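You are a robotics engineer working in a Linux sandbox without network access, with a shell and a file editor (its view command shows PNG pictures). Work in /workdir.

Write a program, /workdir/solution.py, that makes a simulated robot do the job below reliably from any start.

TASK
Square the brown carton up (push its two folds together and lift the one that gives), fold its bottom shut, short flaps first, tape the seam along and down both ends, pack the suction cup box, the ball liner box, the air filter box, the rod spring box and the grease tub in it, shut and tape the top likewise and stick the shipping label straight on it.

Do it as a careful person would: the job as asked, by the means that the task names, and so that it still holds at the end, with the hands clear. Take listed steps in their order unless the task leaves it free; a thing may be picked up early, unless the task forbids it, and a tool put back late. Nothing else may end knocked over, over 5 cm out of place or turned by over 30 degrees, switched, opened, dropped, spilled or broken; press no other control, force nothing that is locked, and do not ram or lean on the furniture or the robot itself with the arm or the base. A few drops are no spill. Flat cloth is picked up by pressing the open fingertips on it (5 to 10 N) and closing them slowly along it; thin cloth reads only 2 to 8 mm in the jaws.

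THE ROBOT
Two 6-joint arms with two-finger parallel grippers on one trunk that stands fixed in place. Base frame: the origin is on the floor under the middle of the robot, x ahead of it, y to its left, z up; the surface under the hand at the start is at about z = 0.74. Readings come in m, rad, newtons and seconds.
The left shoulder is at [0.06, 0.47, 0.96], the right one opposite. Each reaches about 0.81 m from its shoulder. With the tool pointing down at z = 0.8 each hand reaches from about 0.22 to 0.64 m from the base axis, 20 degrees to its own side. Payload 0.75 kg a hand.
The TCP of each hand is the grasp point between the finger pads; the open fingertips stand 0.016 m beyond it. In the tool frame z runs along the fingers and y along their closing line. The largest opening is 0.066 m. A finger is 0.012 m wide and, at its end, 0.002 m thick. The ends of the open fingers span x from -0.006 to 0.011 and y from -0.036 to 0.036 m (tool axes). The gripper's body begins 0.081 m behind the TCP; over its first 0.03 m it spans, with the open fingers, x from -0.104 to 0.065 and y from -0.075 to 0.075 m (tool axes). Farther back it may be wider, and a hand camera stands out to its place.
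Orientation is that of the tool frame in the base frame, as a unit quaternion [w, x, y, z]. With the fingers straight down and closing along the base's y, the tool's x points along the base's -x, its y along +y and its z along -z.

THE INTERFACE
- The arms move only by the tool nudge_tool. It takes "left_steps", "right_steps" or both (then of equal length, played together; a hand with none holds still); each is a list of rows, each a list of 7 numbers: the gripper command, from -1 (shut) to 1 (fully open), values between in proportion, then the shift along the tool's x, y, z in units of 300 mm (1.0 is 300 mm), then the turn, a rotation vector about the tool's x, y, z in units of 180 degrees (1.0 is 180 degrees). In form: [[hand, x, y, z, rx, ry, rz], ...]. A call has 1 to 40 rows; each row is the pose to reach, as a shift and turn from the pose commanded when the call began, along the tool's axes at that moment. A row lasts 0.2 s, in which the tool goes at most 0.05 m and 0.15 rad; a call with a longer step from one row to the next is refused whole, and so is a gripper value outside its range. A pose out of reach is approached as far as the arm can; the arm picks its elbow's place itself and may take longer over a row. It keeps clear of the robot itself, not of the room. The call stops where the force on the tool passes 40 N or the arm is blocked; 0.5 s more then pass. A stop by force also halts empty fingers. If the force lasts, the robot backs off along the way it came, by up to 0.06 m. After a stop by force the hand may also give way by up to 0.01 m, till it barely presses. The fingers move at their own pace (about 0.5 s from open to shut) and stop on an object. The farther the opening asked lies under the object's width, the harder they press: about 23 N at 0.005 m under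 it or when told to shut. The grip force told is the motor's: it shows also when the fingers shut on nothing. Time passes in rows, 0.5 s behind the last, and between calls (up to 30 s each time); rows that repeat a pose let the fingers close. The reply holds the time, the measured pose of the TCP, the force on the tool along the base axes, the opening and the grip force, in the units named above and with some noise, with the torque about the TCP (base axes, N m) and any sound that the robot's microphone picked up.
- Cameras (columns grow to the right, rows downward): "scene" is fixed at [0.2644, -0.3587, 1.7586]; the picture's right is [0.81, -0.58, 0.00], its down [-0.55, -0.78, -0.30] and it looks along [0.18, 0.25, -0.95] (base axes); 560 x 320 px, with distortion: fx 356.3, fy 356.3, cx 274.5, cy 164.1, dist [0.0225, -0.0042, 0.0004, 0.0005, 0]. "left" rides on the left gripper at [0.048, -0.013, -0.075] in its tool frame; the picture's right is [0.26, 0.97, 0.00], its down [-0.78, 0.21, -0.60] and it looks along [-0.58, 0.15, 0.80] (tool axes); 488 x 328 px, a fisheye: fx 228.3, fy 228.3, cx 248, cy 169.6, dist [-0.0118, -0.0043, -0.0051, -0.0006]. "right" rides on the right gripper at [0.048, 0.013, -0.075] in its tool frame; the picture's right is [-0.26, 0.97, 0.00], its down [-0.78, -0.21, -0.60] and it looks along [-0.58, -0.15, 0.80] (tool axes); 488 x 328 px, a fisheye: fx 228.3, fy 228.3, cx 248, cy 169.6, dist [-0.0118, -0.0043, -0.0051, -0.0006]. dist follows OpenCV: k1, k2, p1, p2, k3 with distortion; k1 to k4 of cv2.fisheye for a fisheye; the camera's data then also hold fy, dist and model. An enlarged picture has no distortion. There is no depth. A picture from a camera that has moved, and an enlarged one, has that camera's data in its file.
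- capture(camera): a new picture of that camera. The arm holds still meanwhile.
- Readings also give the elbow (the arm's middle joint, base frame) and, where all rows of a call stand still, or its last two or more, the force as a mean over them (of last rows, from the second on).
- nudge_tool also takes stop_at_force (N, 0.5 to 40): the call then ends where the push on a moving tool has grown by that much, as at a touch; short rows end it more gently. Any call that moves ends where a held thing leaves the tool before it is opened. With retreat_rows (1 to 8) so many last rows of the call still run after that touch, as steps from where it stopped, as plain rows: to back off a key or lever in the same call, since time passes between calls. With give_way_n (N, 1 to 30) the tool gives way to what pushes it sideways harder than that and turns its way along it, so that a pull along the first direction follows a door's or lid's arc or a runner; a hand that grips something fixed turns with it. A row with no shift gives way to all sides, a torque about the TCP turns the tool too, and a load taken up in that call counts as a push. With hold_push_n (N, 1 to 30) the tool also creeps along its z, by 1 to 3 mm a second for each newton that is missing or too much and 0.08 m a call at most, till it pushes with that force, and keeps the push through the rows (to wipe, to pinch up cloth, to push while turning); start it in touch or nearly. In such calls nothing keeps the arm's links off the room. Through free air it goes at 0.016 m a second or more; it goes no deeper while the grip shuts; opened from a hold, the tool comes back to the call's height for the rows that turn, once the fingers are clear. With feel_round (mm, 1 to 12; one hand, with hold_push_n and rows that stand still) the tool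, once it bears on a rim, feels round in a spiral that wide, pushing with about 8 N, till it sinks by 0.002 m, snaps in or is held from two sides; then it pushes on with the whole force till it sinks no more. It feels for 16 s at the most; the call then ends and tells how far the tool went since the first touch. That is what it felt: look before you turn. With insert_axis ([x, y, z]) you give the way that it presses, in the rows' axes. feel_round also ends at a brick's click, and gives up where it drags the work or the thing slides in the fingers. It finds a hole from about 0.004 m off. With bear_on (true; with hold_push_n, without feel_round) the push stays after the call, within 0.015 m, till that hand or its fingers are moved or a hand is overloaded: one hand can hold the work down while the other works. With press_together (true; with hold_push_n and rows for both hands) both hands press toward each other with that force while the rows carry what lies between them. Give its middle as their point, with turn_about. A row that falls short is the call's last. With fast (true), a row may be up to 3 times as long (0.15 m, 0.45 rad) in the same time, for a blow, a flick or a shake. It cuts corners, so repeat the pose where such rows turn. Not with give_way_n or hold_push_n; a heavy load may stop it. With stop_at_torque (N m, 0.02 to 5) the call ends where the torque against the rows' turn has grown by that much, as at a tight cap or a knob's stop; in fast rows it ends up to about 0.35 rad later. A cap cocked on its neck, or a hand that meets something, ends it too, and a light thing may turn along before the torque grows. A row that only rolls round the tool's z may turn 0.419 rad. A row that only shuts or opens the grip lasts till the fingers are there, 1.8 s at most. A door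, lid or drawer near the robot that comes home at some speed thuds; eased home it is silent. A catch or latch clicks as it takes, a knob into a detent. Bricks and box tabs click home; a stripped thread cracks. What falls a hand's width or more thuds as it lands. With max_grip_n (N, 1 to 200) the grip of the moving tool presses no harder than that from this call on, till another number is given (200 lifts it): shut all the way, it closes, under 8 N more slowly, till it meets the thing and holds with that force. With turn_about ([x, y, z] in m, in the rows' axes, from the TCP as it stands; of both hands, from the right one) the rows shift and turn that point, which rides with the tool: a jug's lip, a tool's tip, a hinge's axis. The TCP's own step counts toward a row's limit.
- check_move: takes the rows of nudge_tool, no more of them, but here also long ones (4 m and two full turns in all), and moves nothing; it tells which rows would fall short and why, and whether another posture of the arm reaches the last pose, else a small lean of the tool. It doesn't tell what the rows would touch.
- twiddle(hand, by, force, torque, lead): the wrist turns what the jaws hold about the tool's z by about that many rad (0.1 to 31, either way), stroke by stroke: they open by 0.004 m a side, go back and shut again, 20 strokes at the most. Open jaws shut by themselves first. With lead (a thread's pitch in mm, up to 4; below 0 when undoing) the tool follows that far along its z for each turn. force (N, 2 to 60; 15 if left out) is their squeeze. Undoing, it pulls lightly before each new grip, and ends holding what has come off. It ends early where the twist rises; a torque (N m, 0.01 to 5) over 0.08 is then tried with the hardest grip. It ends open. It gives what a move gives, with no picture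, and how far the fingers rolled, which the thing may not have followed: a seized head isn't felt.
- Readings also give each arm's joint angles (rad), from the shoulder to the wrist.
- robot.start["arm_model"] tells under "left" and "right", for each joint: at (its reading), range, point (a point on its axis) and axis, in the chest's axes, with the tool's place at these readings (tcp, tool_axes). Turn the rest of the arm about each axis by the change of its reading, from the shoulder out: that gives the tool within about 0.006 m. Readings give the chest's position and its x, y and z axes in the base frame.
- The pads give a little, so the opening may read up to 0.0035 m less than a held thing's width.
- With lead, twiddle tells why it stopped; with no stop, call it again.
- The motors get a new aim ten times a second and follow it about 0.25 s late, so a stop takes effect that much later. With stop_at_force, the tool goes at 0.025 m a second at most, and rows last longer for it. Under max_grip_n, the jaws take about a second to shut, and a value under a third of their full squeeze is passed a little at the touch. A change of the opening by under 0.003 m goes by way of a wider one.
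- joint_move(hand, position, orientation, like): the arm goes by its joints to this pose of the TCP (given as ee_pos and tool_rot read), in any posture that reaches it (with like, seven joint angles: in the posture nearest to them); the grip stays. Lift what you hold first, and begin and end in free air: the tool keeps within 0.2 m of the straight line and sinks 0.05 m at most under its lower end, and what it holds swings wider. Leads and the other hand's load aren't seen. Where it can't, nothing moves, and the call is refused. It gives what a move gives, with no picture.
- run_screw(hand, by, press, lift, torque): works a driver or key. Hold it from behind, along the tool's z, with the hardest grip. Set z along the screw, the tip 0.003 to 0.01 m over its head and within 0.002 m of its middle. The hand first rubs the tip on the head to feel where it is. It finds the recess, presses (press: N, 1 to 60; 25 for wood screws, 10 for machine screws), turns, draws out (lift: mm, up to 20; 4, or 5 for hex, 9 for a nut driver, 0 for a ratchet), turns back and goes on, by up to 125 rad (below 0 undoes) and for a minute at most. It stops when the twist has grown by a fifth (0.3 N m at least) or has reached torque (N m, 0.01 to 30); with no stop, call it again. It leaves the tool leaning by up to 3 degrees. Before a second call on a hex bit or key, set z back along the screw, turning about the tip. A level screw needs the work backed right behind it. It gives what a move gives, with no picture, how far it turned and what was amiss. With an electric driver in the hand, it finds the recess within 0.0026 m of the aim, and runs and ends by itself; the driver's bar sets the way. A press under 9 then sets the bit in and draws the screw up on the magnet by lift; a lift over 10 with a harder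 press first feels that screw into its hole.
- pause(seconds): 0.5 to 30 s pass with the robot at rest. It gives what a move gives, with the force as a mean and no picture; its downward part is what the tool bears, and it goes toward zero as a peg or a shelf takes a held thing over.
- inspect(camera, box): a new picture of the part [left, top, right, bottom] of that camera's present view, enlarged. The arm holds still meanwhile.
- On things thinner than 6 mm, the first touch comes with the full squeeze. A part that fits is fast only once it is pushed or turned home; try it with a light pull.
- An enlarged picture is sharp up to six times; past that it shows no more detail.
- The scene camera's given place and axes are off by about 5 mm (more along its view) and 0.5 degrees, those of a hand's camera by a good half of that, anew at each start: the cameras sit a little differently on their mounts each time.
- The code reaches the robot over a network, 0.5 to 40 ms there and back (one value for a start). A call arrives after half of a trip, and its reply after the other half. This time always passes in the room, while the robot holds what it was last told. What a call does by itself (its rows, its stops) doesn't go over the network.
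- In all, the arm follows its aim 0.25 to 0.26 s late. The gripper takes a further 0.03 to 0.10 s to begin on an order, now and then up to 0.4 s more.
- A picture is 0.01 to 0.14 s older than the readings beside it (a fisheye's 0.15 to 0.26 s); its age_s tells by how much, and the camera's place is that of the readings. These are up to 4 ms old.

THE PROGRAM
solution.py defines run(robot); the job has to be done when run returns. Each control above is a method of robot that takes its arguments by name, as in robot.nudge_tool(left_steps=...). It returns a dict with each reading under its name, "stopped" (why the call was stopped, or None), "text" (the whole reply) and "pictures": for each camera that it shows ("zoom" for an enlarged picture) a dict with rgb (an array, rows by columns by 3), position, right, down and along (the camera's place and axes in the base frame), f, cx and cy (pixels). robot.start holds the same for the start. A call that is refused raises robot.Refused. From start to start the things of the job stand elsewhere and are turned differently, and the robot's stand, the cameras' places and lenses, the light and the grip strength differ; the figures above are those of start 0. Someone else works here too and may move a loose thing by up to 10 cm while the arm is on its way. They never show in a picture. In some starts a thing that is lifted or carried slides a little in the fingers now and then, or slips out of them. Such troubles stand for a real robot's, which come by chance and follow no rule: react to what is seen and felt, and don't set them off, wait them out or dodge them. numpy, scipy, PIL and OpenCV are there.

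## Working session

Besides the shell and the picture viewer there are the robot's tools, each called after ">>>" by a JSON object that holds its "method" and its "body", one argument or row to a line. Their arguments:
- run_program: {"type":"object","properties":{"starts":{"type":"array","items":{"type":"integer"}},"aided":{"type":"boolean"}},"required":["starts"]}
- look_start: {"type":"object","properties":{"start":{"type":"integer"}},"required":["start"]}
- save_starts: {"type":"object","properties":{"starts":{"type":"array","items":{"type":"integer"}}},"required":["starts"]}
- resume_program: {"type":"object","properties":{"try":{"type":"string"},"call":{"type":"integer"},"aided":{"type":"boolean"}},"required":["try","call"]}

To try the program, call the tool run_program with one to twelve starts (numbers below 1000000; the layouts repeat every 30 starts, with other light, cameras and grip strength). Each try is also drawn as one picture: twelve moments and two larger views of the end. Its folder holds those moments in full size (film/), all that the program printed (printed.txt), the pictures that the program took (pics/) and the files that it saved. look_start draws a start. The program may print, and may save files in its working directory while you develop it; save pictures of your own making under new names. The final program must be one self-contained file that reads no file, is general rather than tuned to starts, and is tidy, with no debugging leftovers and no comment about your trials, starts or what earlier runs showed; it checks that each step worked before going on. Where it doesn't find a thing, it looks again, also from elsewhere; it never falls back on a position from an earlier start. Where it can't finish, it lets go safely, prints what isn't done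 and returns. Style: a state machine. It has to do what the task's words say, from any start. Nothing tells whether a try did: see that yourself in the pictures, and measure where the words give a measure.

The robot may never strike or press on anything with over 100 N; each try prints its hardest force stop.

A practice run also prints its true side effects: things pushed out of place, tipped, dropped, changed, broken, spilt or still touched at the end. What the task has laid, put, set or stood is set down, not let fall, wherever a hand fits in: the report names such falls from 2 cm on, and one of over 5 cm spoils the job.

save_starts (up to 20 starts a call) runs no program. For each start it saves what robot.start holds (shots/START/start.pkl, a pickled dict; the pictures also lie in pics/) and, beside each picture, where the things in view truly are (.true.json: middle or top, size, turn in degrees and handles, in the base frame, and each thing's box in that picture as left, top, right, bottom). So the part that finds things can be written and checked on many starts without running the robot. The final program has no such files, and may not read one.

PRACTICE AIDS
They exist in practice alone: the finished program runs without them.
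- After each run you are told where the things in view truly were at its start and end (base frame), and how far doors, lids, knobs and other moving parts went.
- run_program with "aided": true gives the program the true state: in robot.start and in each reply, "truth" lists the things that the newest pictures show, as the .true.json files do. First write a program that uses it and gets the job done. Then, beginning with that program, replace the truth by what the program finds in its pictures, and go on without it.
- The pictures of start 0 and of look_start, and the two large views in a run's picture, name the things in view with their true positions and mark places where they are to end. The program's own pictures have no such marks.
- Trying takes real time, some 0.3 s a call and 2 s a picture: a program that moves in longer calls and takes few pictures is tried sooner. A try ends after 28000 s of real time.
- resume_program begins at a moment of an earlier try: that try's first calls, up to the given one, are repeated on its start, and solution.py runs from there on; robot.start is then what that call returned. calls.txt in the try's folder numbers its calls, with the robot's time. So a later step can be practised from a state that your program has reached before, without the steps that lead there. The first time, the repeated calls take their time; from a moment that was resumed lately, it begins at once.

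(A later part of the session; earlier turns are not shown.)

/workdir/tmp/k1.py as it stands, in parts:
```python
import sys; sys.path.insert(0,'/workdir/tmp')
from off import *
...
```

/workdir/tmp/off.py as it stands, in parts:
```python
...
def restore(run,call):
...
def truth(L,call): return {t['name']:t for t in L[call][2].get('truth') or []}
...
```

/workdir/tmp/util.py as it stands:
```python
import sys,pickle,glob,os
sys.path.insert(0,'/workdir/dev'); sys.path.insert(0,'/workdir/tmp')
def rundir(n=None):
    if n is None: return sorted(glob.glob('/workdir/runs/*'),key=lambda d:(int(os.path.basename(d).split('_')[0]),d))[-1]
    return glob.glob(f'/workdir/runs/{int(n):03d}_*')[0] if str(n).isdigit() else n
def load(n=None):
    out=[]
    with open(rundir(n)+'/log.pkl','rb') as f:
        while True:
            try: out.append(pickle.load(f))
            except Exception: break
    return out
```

```bash
cd /workdir; cat f/b_arms.py
```

```text
# ---------------------------------------------------------------- the arms

HANDS = ('left', 'right')
OTHER = {'left': 'right', 'right': 'left'}
OPEN = 0.066
WAIST_TORQUE = 9.6
TIP = V(0.0025, 0, 0.016)                               # the fingertips in the tool frame
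SAG = V(0.013, 0.003, 0.003, 0.015, 0.015, 0.03)            # rad that a joint yields to 1 N m
STICK = V(0.003, 0.010, 0.006, 0.0015, 0.0015, 0.004)   # rad that a joint loses to friction
PALM = [block(*spans, scale=0.001) for spans in (
    ((-19, 19), (-75, 75), (-81, -100)), ((19, 62), (-26, 26), (-70, -92)), ((-115, -60), (-25, 25), (-92, -140)),
    ((-60, -19), (-15, 15), (-85, -115)), ((-30, 30), (-32, 32), (-100, -230)))]
PALM_POINTS = np.vstack([skin(box, step) for box, step in zip(PALM, (0.015, 0.015, 0.018, 0.02, 0.035))])
FINGER_POINTS = np.vstack([[V(x, y, 16 - 61 * s) / 1000 for s in np.linspace(0, 1, 8)
                            for x in np.linspace(-1.5 - 19 * s, 6 + 22 * s, 3) for y in (6 * s, 2 + 22 * s)],
                           skin(block((-20, 29), (6, 24), (-45, -81), 0.001), 0.02)])
LINK_POINTS = 0.036 * np.vstack([np.eye(3), -np.eye(3), CORNERS / math.sqrt(3)])
PLATFORM = block((-0.4, 0.19), (-0.6, 0.6), (0, 0.83))


def tip_at(point, R, opening=None, tip=TIP):
    """The key that puts the fingertips on a point."""
    return (point - R @ tip, R) if opening is None else (point - R @ tip, R, opening)


def hand_points(p, R, opening):
    finger = FINGER_POINTS + LEFT * opening / 2
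    return p + np.vstack([PALM_POINTS, finger, finger * V(1, -1, 1)]) @ R.T


class Kinematics:
    """A waist, a shoulder, an elbow and a spherical wrist."""
    JOINTS = [0, 1, 3, 4, 5, 6]

    def __init__(self, model, chest):
        at, points, self.limits = (np.array(model[key])[self.JOINTS] for key in ('at', 'point', 'range'))
        mirror = model['axis'][0][2]
        self.sign = V(mirror, 1, 1, mirror, 1, mirror)
        self.shoulder = points[1] + chest
        self.upper = (rmat(UP * mirror * at[0]) @ rmat(LEFT * at[1])).T @ (points[2] - points[1]) * V(1, 0, 1)
        self.fore, self.hand = norm(points[4] - points[2]), norm(model['tcp'] - points[4])

    def chain(self, q):
        """The tool's pose, a point on each joint's axis, and the axes."""
        q = q * self.sign
        waist = rmat(UP * q[0])
        elbow = self.shoulder + waist @ rmat(LEFT * q[1]) @ self.upper
        fore = waist @ rmat(LEFT * (q[1] + q[2]))
        wrist = elbow + self.fore * fore[:, 2]
        bent = fore @ rmat(UP * q[3]) @ rmat(LEFT * q[4])
        R = bent @ rmat(UP * q[5])
        points = np.array([self.shoulder, self.shoulder, elbow, (elbow + 2 * wrist) / 3, wrist, wrist + 0.105 * R[:, 2]])
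        axes = np.array([UP, waist[:, 1], waist[:, 1], fore[:, 2], bent[:, 1], R[:, 2]]) * self.sign[:, None]
        return wrist + self.hand * R[:, 2], R, points, axes

    def pose(self, q):
        return self.chain(q)[:2]

    def postures(self, p, R):
        """The postures with the elbow up that reach a pose: one for each way that the wrist can bend."""
        w = p - self.hand * R[:, 2] - self.shoulder
        upper, offset = norm(self.upper), math.atan2(self.upper[0], self.upper[2])
        c = (w @ w - upper ** 2 - self.fore ** 2) / (2 * upper * self.fore)
        if abs(c) > 0.975:
            return []
        waist, elbow = math.atan2(w[1], w[0]), math.acos(c) + offset
        lift = math.acos(w[2] / norm(w)) - math.atan2(self.fore * math.sqrt(1 - c * c), upper + self.fore * c) - offset
        M = (rmat(UP * waist) @ rmat(LEFT * (lift + elbow))).T @ R
        bend = math.acos(min(1, max(-1, M[2, 2])))
        found = [self.sign * V(waist, lift, elbow, math.atan2(s * M[1, 2], s * M[0, 2]), s * bend,
                               math.atan2(s * M[2, 1], -s * M[2, 0])) for s in (1, -1)]
        return [q for q in found if self.slack(q) > 0]

    def slack(self, q):
        """How far the posture is from the nearest joint limit."""
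        return min((q - self.limits[:, 0]).min(), (self.limits[:, 1] - q).min()) - 0.06

    def ease(self, q):
        """How far the posture is from a limit, a straight elbow or a straight wrist, up to plenty."""
        return min(self.slack(q), q[2] - 0.42, abs(q[4]) - 0.15, 0.5)

    def nearest(self, p, R, q):
        return min(self.postures(p, R), key=lambda other: np.abs(other - q).sum(), default=None)

    def torques(self, q, push):
        """What the arm's weight and the answer to a push of the tool ask of each joint."""
        p, R, points, axes = self.chain(q)
        masses = ((0.8, 0.3 * points[1] + 0.7 * points[2]), (0.33, 0.45 * points[2] + 0.55 * points[3]),
                  (0.4, (points[3] + points[4]) / 2), (0.1, (points[4] + points[5]) / 2),
                  (0.55, p - R @ V(0.008, 0, 0.115)))
        torque = (np.cross(push, p - points) * axes).sum(1)
        for n, (mass, centre) in enumerate(masses, 2):
            lever = centre - points[:n]
            torque[:n] += 9.81 * mass * (lever[:, 0] * axes[:n, 1] - lever[:, 1] * axes[:n, 0])
        return torque


class Arm:
    """One arm: its readings, the errors of its joints, and what it was last told."""

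    def __init__(self, name, start):
        self.name = name
        self.kin = Kinematics(start['arm_model'][name], V(*start['chest position']))
        self.offsets = np.zeros(6)      # true joint angles less the readings
        self.load = []                  # boxes that it carries, in the tool frame
        self.read(start)
        self.give_up_aim(sagging=True)
        self.opening = self.width

    def read(self, reply):
        name = self.name
        self.read_pose = V(*reply[name + '_ee_pos']), Rotation.from_quat(np.roll(reply[name + '_tool_rot'], -1)).as_matrix()
        self.angles = V(*reply[name + '_joint angles'])[Kinematics.JOINTS]
        self.width, self.force = reply[name + '_grip_width'], V(*reply[name + '_force'])

    def give_up_aim(self, sagging=False):
        """Take the present posture as the aim, as the robot does when a move ends early."""
        self.stick, self.trim, self.push = np.zeros(6), np.zeros(6), np.zeros(3)
        self.aim = self.angles + self.offsets
        self.told = self.command(self.aim) if sagging else self.read_pose

    def command(self, q):
        """The pose to ask for, so that the soft joints come to rest in the true posture q."""
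        q = q - self.offsets
        return self.kin.pose(q - SAG * self.kin.torques(q, self.push) + self.stick + self.trim)

    def rows(self, plan):
        """The rows of one call for a plan, as far as they turn the tool by less than half a turn."""
        p0, R0 = self.told
        rows = ([min(1.0, 2 * opening / OPEN - 1), *((p - p0) @ R0 / 0.3).tolist(), *(rvec(R0.T @ R) / math.pi).tolist()]
                for (p, R), opening, _ in plan)
        return list(itertools.takewhile(lambda row: math.hypot(*row[4:]) < 0.9, rows))

    @property
    def pose(self):
        (p, R), (p0, R0), (p1, R1) = self.read_pose, self.kin.pose(self.angles), self.kin.pose(self.angles + self.offsets)
        return p + p1 - p0, R1 @ R0.T @ R

    @property
    def goal(self):
        return self.kin.pose(self.aim)

    @property
    def tip(self):
        p, R = self.pose
        return p + R @ TIP

    @property
    def lag(self):
        """How far the tool is held off its goal."""
        return self.pose[0] - self.goal[0]

    def points(self, q, opening=None):
        """Points on the hand, the back of the elbow, the forearm and the load in a posture."""
        p, R, joints, axes = self.kin.chain(q)
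        parts = [hand_points(p, R, self.opening if opening is None else opening),
                 joints[2] + 0.06 * cross(unit(joints[2] - joints[1]), axes[1]) + LINK_POINTS]
        parts += [joints[2] + (joints[4] - joints[2]) * share + LINK_POINTS for share in np.linspace(0, 1, 6)]
        return np.vstack(parts + [p + skin(box, 0.03) @ R.T for box in self.load])

    def strength(self, point, direction):
        """How hard the waist can push there in a level direction."""
        return WAIST_TORQUE / max(0.3, abs(cross(point - self.kin.shoulder, direction)[2]))

    def boxes(self, q=None, bare=False):
        p, R, joints, axes = self.kin.chain(self.aim if q is None else q)
        fingers = [block(x, (s * self.width / 2, s * (self.width / 2 + thick)), z) for s in (1, -1)
                   for x, thick, z in (((-0.01, 0.018), 0.012, (-0.015, 0.016)), ((-0.02, 0.029), 0.024, (-0.081, -0.015)))]
        links = [Box((a + b) / 2, frame(b - a, axes[1]), V(width, 0.035, norm(b - a) / 2 + 0.03))
                 for a, b, width in ((joints[1], joints[2], 0.055), (joints[2], joints[4], 0.04))]
        return placed(PALM + fingers + ([] if bare else self.load), p, R) + links

    def follow(self, keys, q, step=0.25):
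        """The postures along keys from the posture q on, or None where the arm cannot follow them."""
        way = []
        for p, R, *_ in keys:
            p0, R0 = self.kin.pose(q)
            turn = rvec(R @ R0.T)
            count = math.ceil(max(norm(p - p0) / 0.2, norm(turn), 1e-6) / step)
            for share in np.arange(1, count + 1) / count:
                last, q = q, self.kin.nearest(p0 + share * (p - p0), rmat(share * turn) @ R0, q)
                if q is None or np.abs(q - last).max() > 1.0:
                    return None
            way.append(q)
        return way


class Arms:
    """Both arms, moved in true coordinates."""

    def __init__(self, robot):
        self.robot = robot
        self.left, self.right = Arm('left', robot.start), Arm('right', robot.start)
        self.shoulders, self.heard = (self.left.kin.shoulder, self.right.kin.shoulder), []

    def __getitem__(self, hand):
        return getattr(self, hand)

    def call(self, hands, control, **arguments):
        """Run a control of the robot; a move that ends early is a Trouble."""
        try:
            reply = getattr(self.robot, control)(**arguments)
        except self.robot.Refused as refusal:
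            raise Trouble(f'{control} was refused: {refusal}') from refusal
        self.left.read(reply)
        self.right.read(reply)
        lines = reply['text'].split('\n')
        self.heard += [sound for line in lines if line.startswith('heard: ') for sound in line[7:].split(', ')]
        short = [line for line in lines if 'out of reach' in line]
        if reply['stopped'] or short:
            for hand in hands:
                self[hand].give_up_aim(sagging=not reply['stopped'])
            raise Trouble(reply['stopped'] or short[0])

    def move(self, speed=0.12, turn=0.6, hold=0, **ways):
        """Move one hand or both through keys along straight lines; they pass their n-th keys together."""
        ways = {hand: [way] if isinstance(way, tuple) else list(way) for hand, way in ways.items()}
        count = max(map(len, ways.values()))
        for hand, way in ways.items():
            keys = [(*self[hand].goal, self[hand].opening, self[hand].push)]
            for key in way + way[-1:] * (count - len(way)):
                keys.append((*key, *(keys[-1][2], np.zeros(3))[len(key) - 2:]))
            ways[hand] = keys
        spans = np.max([[max(norm(b[0] - a[0]) / speed, norm(rvec(b[1] @ a[1].T)) / turn, norm(b[3] - a[3]) / 12, 1e-3)
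                         for a, b in zip(way, way[1:])] for way in ways.values()], axis=0)
        times = np.r_[0, np.cumsum(spans)]
        ticks = math.ceil(times[-1] / 0.2)
        phases = np.interp(np.r_[np.arange(1, ticks + 1) / ticks, np.ones(hold)] * times[-1], times, np.arange(count + 1))
        plans = {hand: self.plan(self[hand], way, phases) for hand, way in ways.items()}
        while any(plans.values()):
            rows = {hand: self[hand].rows(plan[:40]) for hand, plan in plans.items()}
            count = min(map(len, rows.values()))
            for hand, plan in plans.items():
                self[hand].opening = plan[count - 1][1]
            self.call(plans, 'nudge_tool', **{hand + '_steps': part[:count] for hand, part in rows.items()})
            for hand, plan in plans.items():
                self[hand].told, _, self[hand].aim = plan[count - 1]
                del plan[:count]

    @staticmethod
    def plan(arm, keys, phases):
        """For each row: the pose to ask for, the opening and the true posture."""
        q, rows = arm.aim, []
        for phase in phases:
            n = min(len(keys) - 2, max(0, math.ceil(phase - 1e-9) - 1))
            (p0, R0, _, push0), (p1, R1, opening, push1), share = keys[n], keys[n + 1], phase - n
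            last, q = q, arm.kin.nearest(p0 + share * (p1 - p0), rmat(share * rvec(R1 @ R0.T)) @ R0, q)
            if q is None or np.abs(q - last).max() > 0.9:
                raise Trouble(f'the {arm.name} hand cannot reach {p1.round(3)}')
            arm.stick, arm.push = np.clip(arm.stick + 2 * (q - last), -STICK, STICK), push0 + share * (push1 - push0)
            rows.append((arm.command(q), float(opening), q))
        return rows

    def grip(self, hand, opening, rows=4):
        self.move(**{hand: (*self[hand].goal, opening)}, hold=rows - 1)

    def limit_grip(self, hand, force):
        arm = self[hand]
        self.call([hand], 'nudge_tool', max_grip_n=force, **{hand + '_steps': arm.rows([(arm.told, arm.opening, arm.aim)] * 3)})

    def settle(self, *hands):
        """Take out what the hands lag in free air."""
        for arm in map(self.__getitem__, hands):
            arm.trim = arm.trim + arm.aim - arm.angles - arm.offsets
        self.move(**{hand: self[hand].goal for hand in hands}, hold=1)

    def swing(self, hand, posture, step=1.5):
        """Go to a posture along the straight line between the joint angles, by other steps where the robot declines one."""
        arm = self[hand]
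        start = arm.aim
        count = math.ceil(np.abs(posture - start).max() / step + 1e-9)
        for n in range(1, count + 1):
            q = start + (posture - start) * n / count
            if n < count and abs(q[4]) < 0.25:
                q[4] = math.copysign(0.25, posture[4])
            arm.stick, arm.trim, arm.push = STICK * np.sign(q - arm.aim), np.zeros(6), np.zeros(3)
            p, R = arm.command(q)
            try:
                self.call([hand], 'joint_move', hand=hand, position=p.tolist(), like=np.insert(q - arm.offsets, 2, 0).tolist(),
                          orientation=np.roll(Rotation.from_matrix(R).as_quat(), 1).tolist())
            except Trouble as trouble:
                if not trouble.__cause__ or (n == count and step < 0.5):
                    raise
                if n == count:
                    self.swing(hand, posture, step / 2)
            else:
                arm.told, arm.aim = (p, R), q

    def glide(self, hand, posture):
        """The same at a gentle pace, with the wrist bent as it is."""
        arm = self[hand]
        count = math.ceil(np.abs(posture - arm.aim).max() / 0.12 + 1e-9)
        self.move(**{hand: [arm.kin.pose(q) for q in np.linspace(arm.aim, posture, count + 1)[1:]]}, speed=0.15, turn=0.5)

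    def route(self, hand, posture, obstacles):
        """Postures that lead to this one clear of the obstacles and of the other arm."""
        arm = self[hand]
        solids = Solids(obstacles + self[OTHER[hand]].boxes())
        ends = [(q, solids.gap(arm.points(q))) for q in (arm.aim, posture)]

        def clear(q):
            wanted = min([0.03] + [min(gap - 0.003, 0.015) + 0.04 * np.abs(q - end).max() for end, gap in ends])
            return arm.kin.slack(q) > 0 and q[1] > min(-0.85, posture[1], arm.aim[1]) - 0.01 and solids.gap(arm.points(q)) > wanted

        def open_line(a, b):
            return all(map(clear, np.linspace(a, b, int(np.abs(a - b).max() / 0.05) + 2)[1:]))

        lifts = [V(0, -lift, 0, 0, 0, 0) for lift in (0, 0.15, 0.3, 0.5, 0.75, 1.0)]
        starts = [arm.aim + lift for lift in lifts if open_line(arm.aim, arm.aim + lift)]
        goals = [posture + lift for lift in lifts if open_line(posture, posture + lift)]
        ways = sorted(([a, b] for a in starts for b in goals), key=lambda way: -way[0][1] - way[1][1])
        chance = np.random.default_rng(0)
        ways += [[a, (a + b) / 2 + chance.normal(0, V(0.4, 0.4, 0.4, 0.6, 0.5, 0.6)), b] for a, b in ways[:8] * 25]
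        for way in ways:
            if all(map(clear, way)) and all(map(open_line, way, way[1:])):
                way = [arm.aim] + way + [posture]
                return [b for a, b in zip(way, way[1:]) if np.abs(a - b).max() > 1e-6]
        raise Trouble(f'there is no free way for the {hand} hand')
```

```bash
cd /workdir; ls -d runs/*start18; grep -l "did not give" runs/*/out.txt | tail -20
```

```text
runs/062_start18
runs/067_start18
runs/073_start18
runs/063_start0/out.txt
runs/063_start15/out.txt
runs/063_start19/out.txt
runs/063_start29/out.txt
runs/067_start0/out.txt
runs/067_start12/out.txt
runs/067_start7/out.txt
runs/070_start13/out.txt
```

```bash
cd /workdir; for d in runs/07[0-3]_start*; do awk '/== .* square_up/{p=1} /== .* stand_up/{p=0} p' $d/out.txt | grep " m L.*| R" | awk -v d=$d '{ if (match($0,/\| R \([-0-9 ]*\) lag\([-0-9 ]*\) F\([-0-9 ]*\)/)) {s=substr($0,RSTART+4,RLENGTH-4); gsub(/lag\([-0-9 ]*\) /,"",s); a[n++]=s} } END{printf "%s:", substr(d,6); for(i=2;i<n && i<9;i++) printf " %s", a[i]; print ""}' | sed 's/([0-9]* /(/g' | cut -c1-200; done
```

```text
070_start0: (-454 774) F(-15 -3) (-447 800) F(-0 -13 0) (-385 905) F(-3 -5 33) (-340 863) F(-2 -3 2)
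070_start1: (-406 772) F(-14 -2) (-398 798) F(-12 -1) (-333 896) F(-2 -3 20) (-291 867) F(-0 -2 4)
070_start10: (-403 770) F(-16 -2) (-400 794) F(-1 -16 -2) (-401 769) F(-18 4) (-392 797) F(-1 -16 0) (-323 898) F(-3 0 20) (-285 866) F(-4 -3 4)
070_start12: (-439 771) F(-0 -14 -2) (-430 797) F(-0 -11 -1) (-363 895) F(-3 0 20) (-324 865) F(-4 -4 2)
070_start13: (-430 771) F(-14 -2) (-427 796) F(-14 -2) (-430 770) F(-18 3) (-427 798) F(-0 -18 -2) (-430 770) F(-21 2) (-427 797) F(-21 -1) (-448 745) F(-4 1 1)
070_start17: (-351 770) F(-15 -3) (-348 796) F(-14 -2) (-349 771) F(-17 3) (-341 798) F(-15 2) (-273 898) F(-5 -4 12) (-234 869) F(-7 -4 4)
070_start3: (-369 770) F(-0 -13 -2) (-360 796) F(-0 -10 -1) (-290 898) F(-2 -0 21) (-253 865) F(-4 -5 2)
070_start5: (-424 773) F(-14 -1) (-416 800) F(-13 -1) (-354 899) F(-3 -5 24) (-311 863) F(-4 -4 1)
070_start8: (-356 770) F(-15 -2) (-353 796) F(-16 -1) (-356 770) F(-17 2) (-346 798) F(-16 1) (-276 901) F(-1 1 22) (-243 866) F(-4 -6 0)
070_start9: (-401 770) F(-1 -17 -4) (-398 796) F(-17 -2) (-399 769) F(-18 5) (-391 796) F(-14 0) (-321 899) F(-3 2 26) (-286 863) F(-3 -4 1)
071_start11: (-372 770) F(-16 -2) (-367 805) F(-18 -2) (-371 769) F(-19 4) (-359 808) F(-13 2) (-293 897) F(-2 1 20) (-257 865) F(-3 -4 2)
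071_start12: (-439 771) F(-14 -2) (-427 808) F(-1 -11 1) (-362 896) F(-3 -0 20) (-323 865) F(-3 -4 3)
071_start14: (-415 770) F(-16 -1) (-402 806) F(-12 1) (-340 894) F(-3 -1 15) (-299 867) F(-3 -2 4)
071_start16:
071_start19: (-373 770) F(-2 -16 -3) (-368 805) F(-0 -17 -2) (-371 769) F(-2 -18 3) (-359 808) F(-2 -14 0) (-293 899) F(-2 1 23) (-255 866) F(-2 -3 4)
071_start2: (-381 771) F(-18 -2) (-367 808) F(-0 -11 -1) (-300 899) F(-2 1 18) (-264 866) F(-5 -4 2)
071_start23: (-416 770) F(-17 -2) (-403 808) F(-13 2) (-338 896) F(-4 -3 16) (-297 866) F(-3 -3 3)
071_start3: (-371 771) F(-15 -2) (-358 807) F(-11 -1) (-292 899) F(-2 1 21) (-255 865) F(-5 -4 1)
071_start4: (-390 771) F(-17 -3) (-377 808) F(-12 -0) (-309 899) F(-3 -2 22) (-276 864) F(-3 -4 2)
071_start5: (-425 773) F(-16 -0) (-413 809) F(-13 0) (-352 899) F(-3 -2 25) (-311 863) F(-4 -4 1)
071_start6: (-371 769) F(-1 -17 -2) (-366 805) F(-1 -16 -1) (-369 770) F(-20 4) (-357 806) F(-1 -14 -0) (-291 897) F(-3 -0 19) (-255 865) F(-5 -5 2)
071_start8: (-355 770) F(-14 -2) (-341 808) F(-11 -1) (-277 901) F(-2 1 21) (-245 865) F(-3 -5 1)
072_start0: (-431 771) F(-1 -16 -3) (-417 809) F(-11 0) (-351 898) F(-3 1 23) (-314 865) F(-3 -3 2)
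072_start1: (-404 772) F(-15 -2) (-390 809) F(-12 -0) (-329 895) F(-3 -1 18) (-292 864) F(-3 -5 1)
072_start11: (-369 771) F(-17 -2) (-355 807) F(-12 -0) (-288 899) F(-3 -0 21) (-250 867) F(-3 -2 4)
072_start15: (-446 770) F(-1 -19 -6) (-424 807) F(-0 -1 -3) (-374 882) F(-3 -4 1) (-330 864) F(-3 -4 0)
072_start16: (-380 771) F(-4 -15 -2) (-369 807) F(-2 -12 -0) (-305 898) F(-2 1 22) (-268 865) F(-5 -5 1)
072_start19: (-372 770) F(-1 -16 -2) (-367 804) F(-2 -16 -1) (-372 769) F(-1 -17 0) (-358 807) F(-1 -13 -1) (-292 898) F(-2 2 21) (-255 865) F(-5 -3 2)
072_start20: (-355 771) F(-14 -2) (-343 808) F(-11 0) (-280 901) F(-1 0 20) (-240 866) F(-5 -5 3)
072_start23: (-419 770) F(-17 -1) (-414 807) F(-15 -1) (-417 770) F(-18 3) (-404 809) F(-16 2) (-337 898) F(-2 0 18) (-303 865) F(-5 -4 3)
072_start5: (-427 770) F(-17 -1) (-422 805) F(-16 -0) (-426 768) F(-18 4) (-414 807) F(-1 -14 1) (-347 898) F(-4 1 21) (-312 865) F(-3 -4 2)
072_start6: (-370 769) F(-1 -17 -2) (-366 804) F(-0 -17 -2) (-369 769) F(-2 -18 4) (-357 806) F(-1 -14 0) (-290 898) F(-3 0 19) (-255 865) F(-5 -4 2)
072_start7: (-362 770) F(-3 -15 -3) (-350 807) F(-1 -10 -2) (-285 898) F(-2 0 18) (-246 867) F(-4 -3 5)
072_start8: (-349 771) F(-14 -2) (-335 808) F(-11 -1) (-270 900) F(-2 0 19) (-233 867) F(-4 -3 3)
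073_start18: (-370 773) F(-18 -2) (-365 809) F(-17 -1) (-372 773) F(-1 -22 2) (-366 809) F(-22 0) (-373 773) F(-2 -25 3) (-370 784) F(1 3) (-382 772) F(1 2)
073_start21: (-394 769) F(-1 -17 -2) (-389 804) F(-1 -16 -2) (-393 769) F(-18 2) (-381 808) F(-1 -13 -1) (-316 899) F(-2 0 23) (-277 867) F(-2 -3 4)
073_start22: (-340 771) F(-15 -2) (-325 809) F(-11 0) (-264 898) F(-4 -4 15) (-223 868) F(-2 -2 5)
073_start25: (-422 770) F(-16 -3) (-417 806) F(-1 -16 -0) (-420 771) F(-18 4) (-408 808) F(-1 -14 1) (-340 897) F(-3 2 20) (-306 865) F(-3 -3 3)
073_start26: (-429 771) F(-16 -2) (-424 807) F(-16 -2) (-427 771) F(-18 4) (-415 809) F(-15 1) (-349 899) F(-4 -1 21) (-312 865) F(-4 -4 3)
073_start27:
073_start28: (-312 771) F(-13 -3) (-300 807) F(-12 -1) (-235 898) F(-5 -3 14) (-194 870) F(-4 -2 5)
073_start29: (-366 771) F(-2 -15 -2) (-353 808) F(-2 -12 -0) (-287 898) F(-2 -0 18) (-249 865) F(-6 -5 2)
073_start39: (-398 771) F(-14 -2) (-388 806) F(-10 -2) (-323 900) F(-3 0 29) (-282 867) F(-1 -2 6)
073_start40: (-400 770) F(-2 -15 -1) (-388 806) F(-1 -11 -1) (-321 898) F(-2 1 20) (-283 865) F(-5 -3 3)
073_start43:
073_start47: (-390 772) F(-14 -0) (-376 810) F(-13 1) (-312 899) F(-5 -2 20) (-277 864) F(-4 -4 2)
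```

```bash
cd /workdir; for d in runs/062_start18 runs/067_start18; do echo "## $d"; awk '/== .* square_up/{p=1} /== .* stand_up/{p=0} p' $d/out.txt | cut -c1-200 | head -30; done; ls runs/073_start18 | head -30; grep -i -A8 "TRUE" runs/073_start18/out.txt | head -10 | cut -c1-300; python3 - <<'E'
import sys; sys.path.insert(0,'/workdir/tmp')
from off import *
J,L=restore('073_start18',145)
for k in (139,140,141,143,144,145):
    print(k, L[k][2]['text'][:900].replace('\n',' | ')); 
    print({n:t for n,t in truth(L,k).items() if 'carton' in n.lower()})
E
```

```text
## runs/062_start18
## runs/067_start18
calls.txt
ck_0.bin
ck_108.bin
ck_113.bin
ck_120.bin
ck_125.bin
ck_152.bin
ck_158.bin
ck_186.bin
ck_192.bin
ck_199.bin
ck_204.bin
ck_6.bin
ck_81.bin
film
film.png
log.pkl
out.txt
pics
printed.txt
solution.py
  6 SEE flat carton (462 11) yaw -87.6 angle 2 ERR~ 0.4 true lb0 lw2 fb0 lt0 ft0 q 0.59 cpu 1.1
== 6 show_fingers t=2 cpu=2
  7 s L (359 -71 970) lag(-2 -0 1) F(-6 5 -1) w66 >> CART(751 -148 873)-88/0 bb0 bt0
  8 m L (359 -71 971) lag(-2 -1 2) F(-6 7 1) w66 
  11 s L (595 -2 980) lag(-2 -2 -3) F(6 -6 -2) w66 
  12 m L (595 -2 980) lag(-2 -2 -3) F(5 -6 -3) w66 
  14 s L (383 -142 945) lag(0 0 2) F(-1 7 2) w66 
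  15 m L (383 -142 945) lag(0 0 2) F(-2 8 2) w66 
  17 s L (482 139 921) lag(-0 -0 0) F(3 -5 -2) w66 
--
139 clock: 167.8 | left_ee_pos: [0.4498, 0.0328, 0.7554] | left_tool_rot: [0.168, 0.694, 0.685, -0.148] | left_force: [-6.5, 15.7, 9.3] | left_mean force: [-6.73, 16.33, 9.51] | left_torque: [0.15, 0.28, -0.41] | left_grip_width: 0.066 | left_grasp_force: 0.1 | left_joint angles: [0.738, 0.892, 0.0, 1.267, 0.487, 0.709, -1.175] | left_elbow: [0.2601, 0.2878, 1.1021] | right_ee_pos: [0.4709, -0.3738, 0.7608] | right_tool_rot: [-0.047, 0.725, -0.684, -0.068] | right_force: [-1.5, -8.6, 0.0] | right_mean force: [-2.16, -8.59, -0.51] | right_torque: [-0.12, 0.15, -0.03] | right_grip_width: 0.066 | right_grasp_force: 0.0 | right_joint angles: [0.152, 0.592, 0.0, 1.794, 0.237, 0.78, -1.649] | right_elbow: [0.2738, -0.437, 1.1758] | left joints allow a turn about the tool's z of: [1.745, -4.189] | right joints allow a turn about the tool's z of: [4.712, -1.396] | chest position: [-0.0002, 0.0, 0.9599] | chest axes: [[1.0, 0.0, 0.0001], [0.0,
{'brown carton inside': {'name': 'brown carton inside', 'top': [0.406, -0.093, 0.824], 'size': [0.218, 0.148], 'yaw': -87.0}, 'brown carton right wall': {'name': 'brown carton right wall', 'centre': [0.463, -0.286, 0.745], 'moves': 'turns', 'axis': [-1.0, -0.06, 0.0], 'pivot': [0.458, -0.205, 0.744], 'now': 2.0, 'shut_open': [90.0, 0.0]}, 'brown carton left wall': {'name': 'brown carton left wall', 'centre': [0.449, -0.056, 0.749], 'moves': 'turns', 'axis': [-1.0, -0.06, 0.0], 'pivot': [0.454, -0.135, 0.75], 'now': 2.0, 'shut_open': [90.0, 0.0]}, 'brown carton left top flap': {'name': 'brown carton left top flap', 'centre': [0.536, -0.05, 0.749], 'handles': [[0.568, -0.048, 0.749]], 'moves': 'turns', 'axis': [-0.06, 1.0, -0.04], 'pivot':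 [0.495, -0.053, 0.749], 'now': 0.0, 'shut_open': [90.0, 0.0]}, 'brown carton back wall': {'name': 'brown carton back wall', 'centre': [0.46, -0.25, 0.752], 'moves': 'turns', 'axis': [-1.0, -0.06, 0.0], 'pivot': [0.467, -0.365, 0.75], 'now': 178.0, 'shut_open': [90.0, 0.0]}, 'brown carton right top flap': {'name': 'brown carton right top flap', 'centre': [0.55, -0.28, 0.745], 'handles': [[0.582, -0.278, 0.745]], 'moves': 'turns', 'axis': [0.06, -1.0, 0.04], 'pivot': [0.509, -0.282, 0.745], 'now': -0.0, 'shut_open': [90.0, 0.0]}, 'brown carton right bottom flap': {'name': 'brown carton right bottom flap', 'centre': [0.375, -0.291, 0.745], 'handles': [[0.342, -0.267, 0.744]], 'moves': 'turns', 'axis': [-0.06, 1.0, -0.04], 'pivot': [0.416, -0.288, 0.745], 'now': -0.0, 'shut_open': [90.0, 0.0]}, 'brown carton left bottom flap': {'name': 'brown carton left bottom flap', 'centre': [0.361, -0.061, 0.748], 'handles': [[0.331, -0.088, 0.749]], 'moves': 'turns', 'axis': [0.06, -1.0, 0.04], 'pivot': [0.402, -0.058, 0.748], 'now': 0.0, 'shut_open': [90.0, 0.0]}, 'brown carton front top flap': {'name': 'brown carton front top flap', 'centre': [0.542, -0.085, 0.742], 'handles': [[0.574, -0.083, 0.742]], 'moves': 'turns', 'axis': [0.06, -1.0, 0.0], 'pivot': [0.501, -0.088, 0.742], 'now': 0.1, 'shut_open': [90.0, 0.0]}}
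140 clock: 170.4 | left_ee_pos: [0.4501, 0.0322, 0.7553] | left_tool_rot: [0.169, 0.695, 0.684, -0.147] | left_force: [-2.9, 20.2, 10.4] | left_mean force: [-2.39, 20.25, 10.05] | left_torque: [0.21, 0.42, -0.54] | left_grip_width: 0.066 | left_grasp_force: 0.4 | left_joint angles: [0.74, 0.894, 0.0, 1.265, 0.485, 0.707, -1.176] | left_elbow: [0.2599, 0.2871, 1.1019] | right_ee_pos: [0.4717, -0.3726, 0.7891] | right_tool_rot: [-0.048, 0.726, -0.683, -0.069] | right_force: [2.9, -17.5, -2.1] | right_mean force: [2.34, -16.77, -2.18] | right_torque: [-0.06, 0.05, 0.19] | right_grip_width: 0.066 | right_grasp_force: 0.5 | right_joint angles: [0.154, 0.529, 0.0, 1.785, 0.223, 0.85, -1.63] | right_elbow: [0.26, -0.4391, 1.189] | left joints allow a turn about the tool's z of: [1.745, -4.189] | right joints allow a turn about the tool's z of: [4.538, -1.396] | chest position: [-0.0002, 0.0, 0.9599] | chest axes: [[1.0, 0.0, 0.0001], [0.0, 1
{'brown carton inside': {'name': 'brown carton inside', 'top': [0.406, -0.088, 0.832], 'size': [0.218, 0.148], 'yaw': -86.0}, 'brown carton right wall': {'name': 'brown carton right wall', 'centre': [0.464, -0.285, 0.768], 'moves': 'turns', 'axis': [-1.0, -0.06, 0.0], 'pivot': [0.459, -0.205, 0.761], 'now': 2.0, 'shut_open': [90.0, 0.0]}, 'brown carton left wall': {'name': 'brown carton left wall', 'centre': [0.449, -0.056, 0.754], 'moves': 'turns', 'axis': [-1.0, -0.06, 0.0], 'pivot': [0.454, -0.135, 0.761], 'now': 2.0, 'shut_open': [90.0, 0.0]}, 'brown carton left top flap': {'name': 'brown carton left top flap', 'centre': [0.536, -0.05, 0.754], 'handles': [[0.569, -0.048, 0.754]], 'moves': 'turns', 'axis': [-0.06, 0.99, -0.11], 'pivot': [0.496, -0.053, 0.754], 'now': 0.0, 'shut_open': [90.0, 0.0]}, 'brown carton back wall': {'name': 'brown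 carton back wall', 'centre': [0.461, -0.249, 0.772], 'moves': 'turns', 'axis': [-1.0, -0.06, 0.0], 'pivot': [0.469, -0.364, 0.779], 'now': 178.0, 'shut_open': [90.0, 0.0]}, 'brown carton right top flap': {'name': 'brown carton right top flap', 'centre': [0.551, -0.279, 0.768], 'handles': [[0.583, -0.277, 0.768]], 'moves': 'turns', 'axis': [0.06, -0.99, 0.11], 'pivot': [0.51, -0.282, 0.768], 'now': -0.0, 'shut_open': [90.0, 0.0]}, 'brown carton right bottom flap': {'name': 'brown carton right bottom flap', 'centre': [0.376, -0.29, 0.768], 'handles': [[0.342, -0.267, 0.765]], 'moves': 'turns', 'axis': [-0.06, 0.99, -0.11], 'pivot': [0.417, -0.288, 0.768], 'now': -0.0, 'shut_open': [90.0, 0.0]}, 'brown carton left bottom flap': {'name': 'brown carton left bottom flap', 'centre': [0.362, -0.061, 0.754], 'handles': [[0.331, -0.089, 0.757]], 'moves': 'turns', 'axis': [0.06, -0.99, 0.11], 'pivot': [0.402, -0.059, 0.754], 'now': 0.0, 'shut_open': [90.0, 0.0]}, 'brown carton front top flap': {'name': 'brown carton front top flap', 'centre': [0.542, -0.085, 0.75], 'handles': [[0.575, -0.083, 0.751]], 'moves': 'turns', 'axis': [0.06, -1.0, 0.08], 'pivot': [0.502, -0.088, 0.75], 'now': 0.1, 'shut_open': [90.0, 0.0]}}
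141 clock: 172.9 | left_ee_pos: [0.4501, 0.0319, 0.7552] | left_tool_rot: [0.17, 0.694, 0.684, -0.146] | left_force: [-2.2, 20.1, 9.0] | left_mean force: [-3.19, 20.27, 8.87] | left_torque: [0.22, 0.31, -0.49] | left_grip_width: 0.066 | left_grasp_force: 0.5 | left_joint angles: [0.74, 0.894, 0.0, 1.265, 0.485, 0.705, -1.176] | left_elbow: [0.26, 0.287, 1.1011] | right_ee_pos: [0.4716, -0.3674, 0.8245] | right_tool_rot: [-0.05, 0.728, -0.681, -0.071] | right_force: [0.2, -17.4, -1.1] | right_mean force: [0.25, -16.88, -0.87] | right_torque: [0.0, 0.1, 0.34] | right_grip_width: 0.066 | right_grasp_force: 0.2 | right_joint angles: [0.164, 0.457, 0.0, 1.765, 0.213, 0.939, -1.602] | right_elbow: [0.2429, -0.4401, 1.203] | left joints allow a turn about the tool's z of: [1.745, -4.189] | right joints allow a turn about the tool's z of: [4.538, -1.396] | chest position: [-0.0002, 0.0, 0.9599] | chest axes: [[1.0, 0.0, 0.0001], [0.0, 1.0, 0.
{'brown carton inside': {'name': 'brown carton inside', 'top': [0.406, -0.08, 0.841], 'size': [0.218, 0.148], 'yaw': -86.0}, 'brown carton right wall': {'name': 'brown carton right wall', 'centre': [0.464, -0.282, 0.796], 'moves': 'turns', 'axis': [-1.0, -0.06, 0.0], 'pivot': [0.459, -0.203, 0.782], 'now': 2.0, 'shut_open': [90.0, 0.0]}, 'brown carton left wall': {'name': 'brown carton left wall', 'centre': [0.449, -0.055, 0.761], 'moves': 'turns', 'axis': [-1.0, -0.06, 0.0], 'pivot': [0.454, -0.133, 0.776], 'now': 2.0, 'shut_open': [90.0, 0.0]}, 'brown carton left top flap': {'name': 'brown carton left top flap', 'centre': [0.536, -0.049, 0.762], 'handles': [[0.569, -0.047, 0.762]], 'moves': 'turns', 'axis': [-0.06, 0.98, -0.2], 'pivot': [0.496, -0.052, 0.761], 'now': 0.0, 'shut_open': [90.0, 0.0]}, 'brown carton back wall': {'name': 'brown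 carton back wall', 'centre': [0.461, -0.246, 0.797], 'moves': 'turns', 'axis': [-1.0, -0.06, 0.0], 'pivot': [0.469, -0.36, 0.814], 'now': 178.0, 'shut_open': [90.0, 0.0]}, 'brown carton right top flap': {'name': 'brown carton right top flap', 'centre': [0.551, -0.276, 0.796], 'handles': [[0.583, -0.274, 0.796]], 'moves': 'turns', 'axis': [0.06, -0.98, 0.2], 'pivot': [0.51, -0.279, 0.796], 'now': -0.0, 'shut_open': [90.0, 0.0]}, 'brown carton right bottom flap': {'name': 'brown carton right bottom flap', 'centre': [0.376, -0.287, 0.796], 'handles': [[0.343, -0.264, 0.791]], 'moves': 'turns', 'axis': [-0.06, 0.98, -0.2], 'pivot': [0.417, -0.285, 0.796], 'now': -0.0, 'shut_open': [90.0, 0.0]}, 'brown carton left bottom flap': {'name': 'brown carton left bottom flap', 'centre': [0.362, -0.06, 0.761], 'handles': [[0.331, -0.087, 0.767]], 'moves': 'turns', 'axis': [0.06, -0.98, 0.2], 'pivot': [0.402, -0.058, 0.761], 'now': 0.0, 'shut_open': [90.0, 0.0]}, 'brown carton front top flap': {'name': 'brown carton front top flap', 'centre': [0.543, -0.085, 0.761], 'handles': [[0.575, -0.082, 0.761]], 'moves': 'turns', 'axis': [0.06, -0.98, 0.17], 'pivot': [0.502, -0.087, 0.761], 'now': 0.1, 'shut_open': [90.0, 0.0]}, 'brown carton back top flap': {'name': 'brown carton back top flap', 'centre': [0.553, -0.24, 0.797], 'handles': [[0.585, -0.238, 0.797]], 'moves': 'turns', 'axis': [-0.06, 0.98, -0.17], 'pivot': [0.512, -0.243, 0.797], 'now': 0.0, 'shut_open': [90.0, 0.0]}}
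143 clock: 178.7 | left_ee_pos: [0.4508, 0.0303, 0.7556] | left_tool_rot: [0.173, 0.694, 0.684, -0.145] | left_force: [-2.8, 24.0, 9.7] | left_mean force: [0.3, 20.91, 9.18] | left_torque: [0.21, 0.13, -0.29] | left_grip_width: 0.066 | left_grasp_force: 0.1 | left_joint angles: [0.742, 0.895, 0.0, 1.264, 0.487, 0.698, -1.175] | left_elbow: [0.26, 0.287, 1.1011] | right_ee_pos: [0.472, -0.3686, 0.8253] | right_tool_rot: [-0.048, 0.728, -0.681, -0.068] | right_force: [0.3, -21.9, 0.3] | right_mean force: [-0.11, -21.12, -0.39] | right_torque: [0.04, -0.18, 0.28] | right_grip_width: 0.066 | right_grasp_force: 0.5 | right_joint angles: [0.164, 0.456, 0.0, 1.765, 0.206, 0.941, -1.599] | right_elbow: [0.2434, -0.4399, 1.2029] | left joints allow a turn about the tool's z of: [1.745, -4.189] | right joints allow a turn about the tool's z of: [4.538, -1.396] | chest position: [-0.0003, 0.0, 0.9599] | chest axes: [[1.0, 0.0, 0.0002], [0.0, 1.0
{'brown carton inside': {'name': 'brown carton inside', 'top': [0.407, -0.081, 0.842], 'size': [0.218, 0.148], 'yaw': -86.0}, 'brown carton right wall': {'name': 'brown carton right wall', 'centre': [0.464, -0.283, 0.797], 'moves': 'turns', 'axis': [-1.0, -0.06, 0.0], 'pivot': [0.459, -0.204, 0.782], 'now': 2.0, 'shut_open': [90.0, 0.0]}, 'brown carton left wall': {'name': 'brown carton left wall', 'centre': [0.45, -0.056, 0.762], 'moves': 'turns', 'axis': [-1.0, -0.06, 0.0], 'pivot': [0.455, -0.134, 0.776], 'now': 2.0, 'shut_open': [90.0, 0.0]}, 'brown carton left top flap': {'name': 'brown carton left top flap', 'centre': [0.537, -0.05, 0.762], 'handles': [[0.569, -0.048, 0.761]], 'moves': 'turns', 'axis': [-0.06, 0.98, -0.2], 'pivot': [0.496, -0.053, 0.762], 'now': 0.0, 'shut_open': [90.0, 0.0]}, 'brown carton back wall': {'name': 'brown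 carton back wall', 'centre': [0.462, -0.247, 0.797], 'moves': 'turns', 'axis': [-1.0, -0.06, 0.0], 'pivot': [0.469, -0.361, 0.815], 'now': 178.0, 'shut_open': [90.0, 0.0]}, 'brown carton right top flap': {'name': 'brown carton right top flap', 'centre': [0.552, -0.277, 0.797], 'handles': [[0.584, -0.275, 0.797]], 'moves': 'turns', 'axis': [0.06, -0.98, 0.2], 'pivot': [0.511, -0.28, 0.797], 'now': -0.0, 'shut_open': [90.0, 0.0]}, 'brown carton right bottom flap': {'name': 'brown carton right bottom flap', 'centre': [0.377, -0.288, 0.797], 'handles': [[0.343, -0.265, 0.791]], 'moves': 'turns', 'axis': [-0.06, 0.98, -0.2], 'pivot': [0.418, -0.286, 0.797], 'now': -0.0, 'shut_open': [90.0, 0.0]}, 'brown carton left bottom flap': {'name': 'brown carton left bottom flap', 'centre': [0.362, -0.061, 0.762], 'handles': [[0.332, -0.089, 0.767]], 'moves': 'turns', 'axis': [0.06, -0.98, 0.2], 'pivot': [0.403, -0.059, 0.762], 'now': 0.0, 'shut_open': [90.0, 0.0]}, 'brown carton front top flap': {'name': 'brown carton front top flap', 'centre': [0.543, -0.086, 0.761], 'handles': [[0.575, -0.084, 0.761]], 'moves': 'turns', 'axis': [0.06, -0.98, 0.17], 'pivot': [0.503, -0.088, 0.761], 'now': 0.1, 'shut_open': [90.0, 0.0]}, 'brown carton back top flap': {'name': 'brown carton back top flap', 'centre': [0.553, -0.241, 0.797], 'handles': [[0.585, -0.239, 0.797]], 'moves': 'turns', 'axis': [-0.06, 0.98, -0.17], 'pivot': [0.513, -0.244, 0.797], 'now': 0.0, 'shut_open': [90.0, 0.0]}}
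144 clock: 182.0 | left_ee_pos: [0.4506, 0.0292, 0.756] | left_tool_rot: [0.174, 0.695, 0.682, -0.145] | left_force: [0.8, 23.9, 9.7] | left_mean force: [0.62, 24.19, 9.71] | left_torque: [0.2, 0.49, -0.66] | left_grip_width: 0.066 | left_grasp_force: 0.0 | left_joint angles: [0.744, 0.895, 0.0, 1.26, 0.482, 0.7, -1.173] | left_elbow: [0.2598, 0.2859, 1.1012] | right_ee_pos: [0.4714, -0.3751, 0.7888] | right_tool_rot: [-0.047, 0.726, -0.683, -0.066] | right_force: [-2.0, -25.3, 2.9] | right_mean force: [-1.54, -24.64, 3.1] | right_torque: [-0.12, -0.55, 0.17] | right_grip_width: 0.066 | right_grasp_force: 0.0 | right_joint angles: [0.15, 0.527, 0.0, 1.791, 0.218, 0.845, -1.63] | right_elbow: [0.2602, -0.44, 1.189] | left joints allow a turn about the tool's z of: [1.745, -4.189] | right joints allow a turn about the tool's z of: [4.538, -1.396] | chest position: [-0.0003, 0.0, 0.9599] | chest axes: [[1.0, 0.0, 0.0002], [0.0, 1.0, 0.0]
{'brown carton inside': {'name': 'brown carton inside', 'top': [0.407, -0.09, 0.832], 'size': [0.218, 0.148], 'yaw': -86.0}, 'brown carton right wall': {'name': 'brown carton right wall', 'centre': [0.464, -0.287, 0.767], 'moves': 'turns', 'axis': [-1.0, -0.06, 0.0], 'pivot': [0.459, -0.207, 0.76], 'now': 2.0, 'shut_open': [90.0, 0.0]}, 'brown carton left wall': {'name': 'brown carton left wall', 'centre': [0.45, -0.058, 0.754], 'moves': 'turns', 'axis': [-1.0, -0.06, 0.0], 'pivot': [0.454, -0.137, 0.761], 'now': 2.0, 'shut_open': [90.0, 0.0]}, 'brown carton left top flap': {'name': 'brown carton left top flap', 'centre': [0.537, -0.052, 0.754], 'handles': [[0.569, -0.05, 0.754]], 'moves': 'turns', 'axis': [-0.06, 0.99, -0.11], 'pivot': [0.496, -0.055, 0.754], 'now': 0.0, 'shut_open': [90.0, 0.0]}, 'brown carton back wall': {'name': 'brown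 carton back wall', 'centre': [0.462, -0.251, 0.771], 'moves': 'turns', 'axis': [-1.0, -0.06, 0.0], 'pivot': [0.469, -0.366, 0.778], 'now': 178.0, 'shut_open': [90.0, 0.0]}, 'brown carton right top flap': {'name': 'brown carton right top flap', 'centre': [0.551, -0.282, 0.767], 'handles': [[0.583, -0.28, 0.767]], 'moves': 'turns', 'axis': [0.06, -0.99, 0.11], 'pivot': [0.51, -0.284, 0.767], 'now': -0.0, 'shut_open': [90.0, 0.0]}, 'brown carton right bottom flap': {'name': 'brown carton right bottom flap', 'centre': [0.376, -0.292, 0.767], 'handles': [[0.343, -0.269, 0.765]], 'moves': 'turns', 'axis': [-0.06, 0.99, -0.11], 'pivot': [0.417, -0.29, 0.767], 'now': -0.0, 'shut_open': [90.0, 0.0]}, 'brown carton left bottom flap': {'name': 'brown carton left bottom flap', 'centre': [0.362, -0.063, 0.754], 'handles': [[0.332, -0.09, 0.757]], 'moves': 'turns', 'axis': [0.06, -0.99, 0.11], 'pivot': [0.403, -0.06, 0.754], 'now': 0.0, 'shut_open': [90.0, 0.0]}, 'brown carton front top flap': {'name': 'brown carton front top flap', 'centre': [0.543, -0.087, 0.75], 'handles': [[0.575, -0.085, 0.75]], 'moves': 'turns', 'axis': [0.06, -1.0, 0.07], 'pivot': [0.502, -0.09, 0.75], 'now': 0.1, 'shut_open': [90.0, 0.0]}}
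145 clock: 183.2 | left_ee_pos: [0.4506, 0.0294, 0.7566] | left_tool_rot: [0.172, 0.696, 0.682, -0.144] | left_force: [-1.9, 1.4, -1.0] | left_torque: [-0.02, -0.03, 0.03] | left_grip_width: 0.066 | left_grasp_force: 0.1 | left_joint angles: [0.745, 0.894, 0.0, 1.26, 0.476, 0.702, -1.169] | left_elbow: [0.2589, 0.2861, 1.101] | right_ee_pos: [0.4748, -0.373, 0.7994] | right_tool_rot: [-0.053, 0.727, -0.681, -0.063] | right_force: [1.5, 0.8, 2.6] | right_torque: [0.04, 0.1, -0.01] | right_grip_width: 0.066 | right_grasp_force: 0.2 | right_joint angles: [0.152, 0.506, 0.0, 1.782, 0.218, 0.86, -1.628] | right_elbow: [0.2548, -0.44, 1.1939] | left joints allow a turn about the tool's z of: [1.745, -4.189] | right joints allow a turn about the tool's z of: [4.538, -1.396] | chest position: [-0.0001, 0.0, 0.9599] | chest axes: [[1.0, 0.0, 0.0], [0.0, 1.0, 0.0], [0.0, 0.0, 1.0]] | stops so far: 1 | stopped in row 4 (right hand): the arm was 
{'brown carton inside': {'name': 'brown carton inside', 'top': [0.408, -0.097, 0.823], 'size': [0.218, 0.148], 'yaw': -86.0}, 'brown carton left wall': {'name': 'brown carton left wall', 'centre': [0.45, -0.059, 0.748], 'moves': 'turns', 'axis': [-1.0, -0.07, 0.0], 'pivot': [0.455, -0.138, 0.749], 'now': 2.0, 'shut_open': [90.0, 0.0]}, 'brown carton right wall': {'name': 'brown carton right wall', 'centre': [0.465, -0.288, 0.745], 'moves': 'turns', 'axis': [-1.0, -0.07, 0.0], 'pivot': [0.46, -0.208, 0.743], 'now': 2.0, 'shut_open': [90.0, 0.0]}, 'brown carton left top flap': {'name': 'brown carton left top flap', 'centre': [0.537, -0.053, 0.748], 'handles': [[0.569, -0.051, 0.748]], 'moves': 'turns', 'axis': [-0.07, 1.0, -0.03], 'pivot': [0.497, -0.055, 0.748], 'now': 0.0, 'shut_open': [90.0, 0.0]}, 'brown carton back wall': {'name': 'brown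 carton back wall', 'centre': [0.463, -0.253, 0.751], 'moves': 'turns', 'axis': [-1.0, -0.07, 0.0], 'pivot': [0.47, -0.368, 0.749], 'now': 178.0, 'shut_open': [90.0, 0.0]}, 'brown carton right top flap': {'name': 'brown carton right top flap', 'centre': [0.552, -0.282, 0.744], 'handles': [[0.585, -0.28, 0.744]], 'moves': 'turns', 'axis': [0.07, -1.0, 0.03], 'pivot': [0.512, -0.285, 0.745], 'now': -0.1, 'shut_open': [90.0, 0.0]}, 'brown carton left bottom flap': {'name': 'brown carton left bottom flap', 'centre': [0.363, -0.064, 0.748], 'handles': [[0.332, -0.092, 0.749]], 'moves': 'turns', 'axis': [0.07, -1.0, 0.03], 'pivot': [0.403, -0.062, 0.748], 'now': 0.1, 'shut_open': [90.0, 0.0]}, 'brown carton right bottom flap': {'name': 'brown carton right bottom flap', 'centre': [0.378, -0.294, 0.744], 'handles': [[0.344, -0.27, 0.744]], 'moves': 'turns', 'axis': [-0.07, 1.0, -0.03], 'pivot': [0.419, -0.291, 0.745], 'now': -0.1, 'shut_open': [90.0, 0.0]}, 'brown carton front top flap': {'name': 'brown carton front top flap', 'centre': [0.543, -0.088, 0.742], 'handles': [[0.576, -0.085, 0.742]], 'moves': 'turns', 'axis': [0.07, -1.0, 0.0], 'pivot': [0.503, -0.09, 0.742], 'now': 0.1, 'shut_open': [90.0, 0.0]}}
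```

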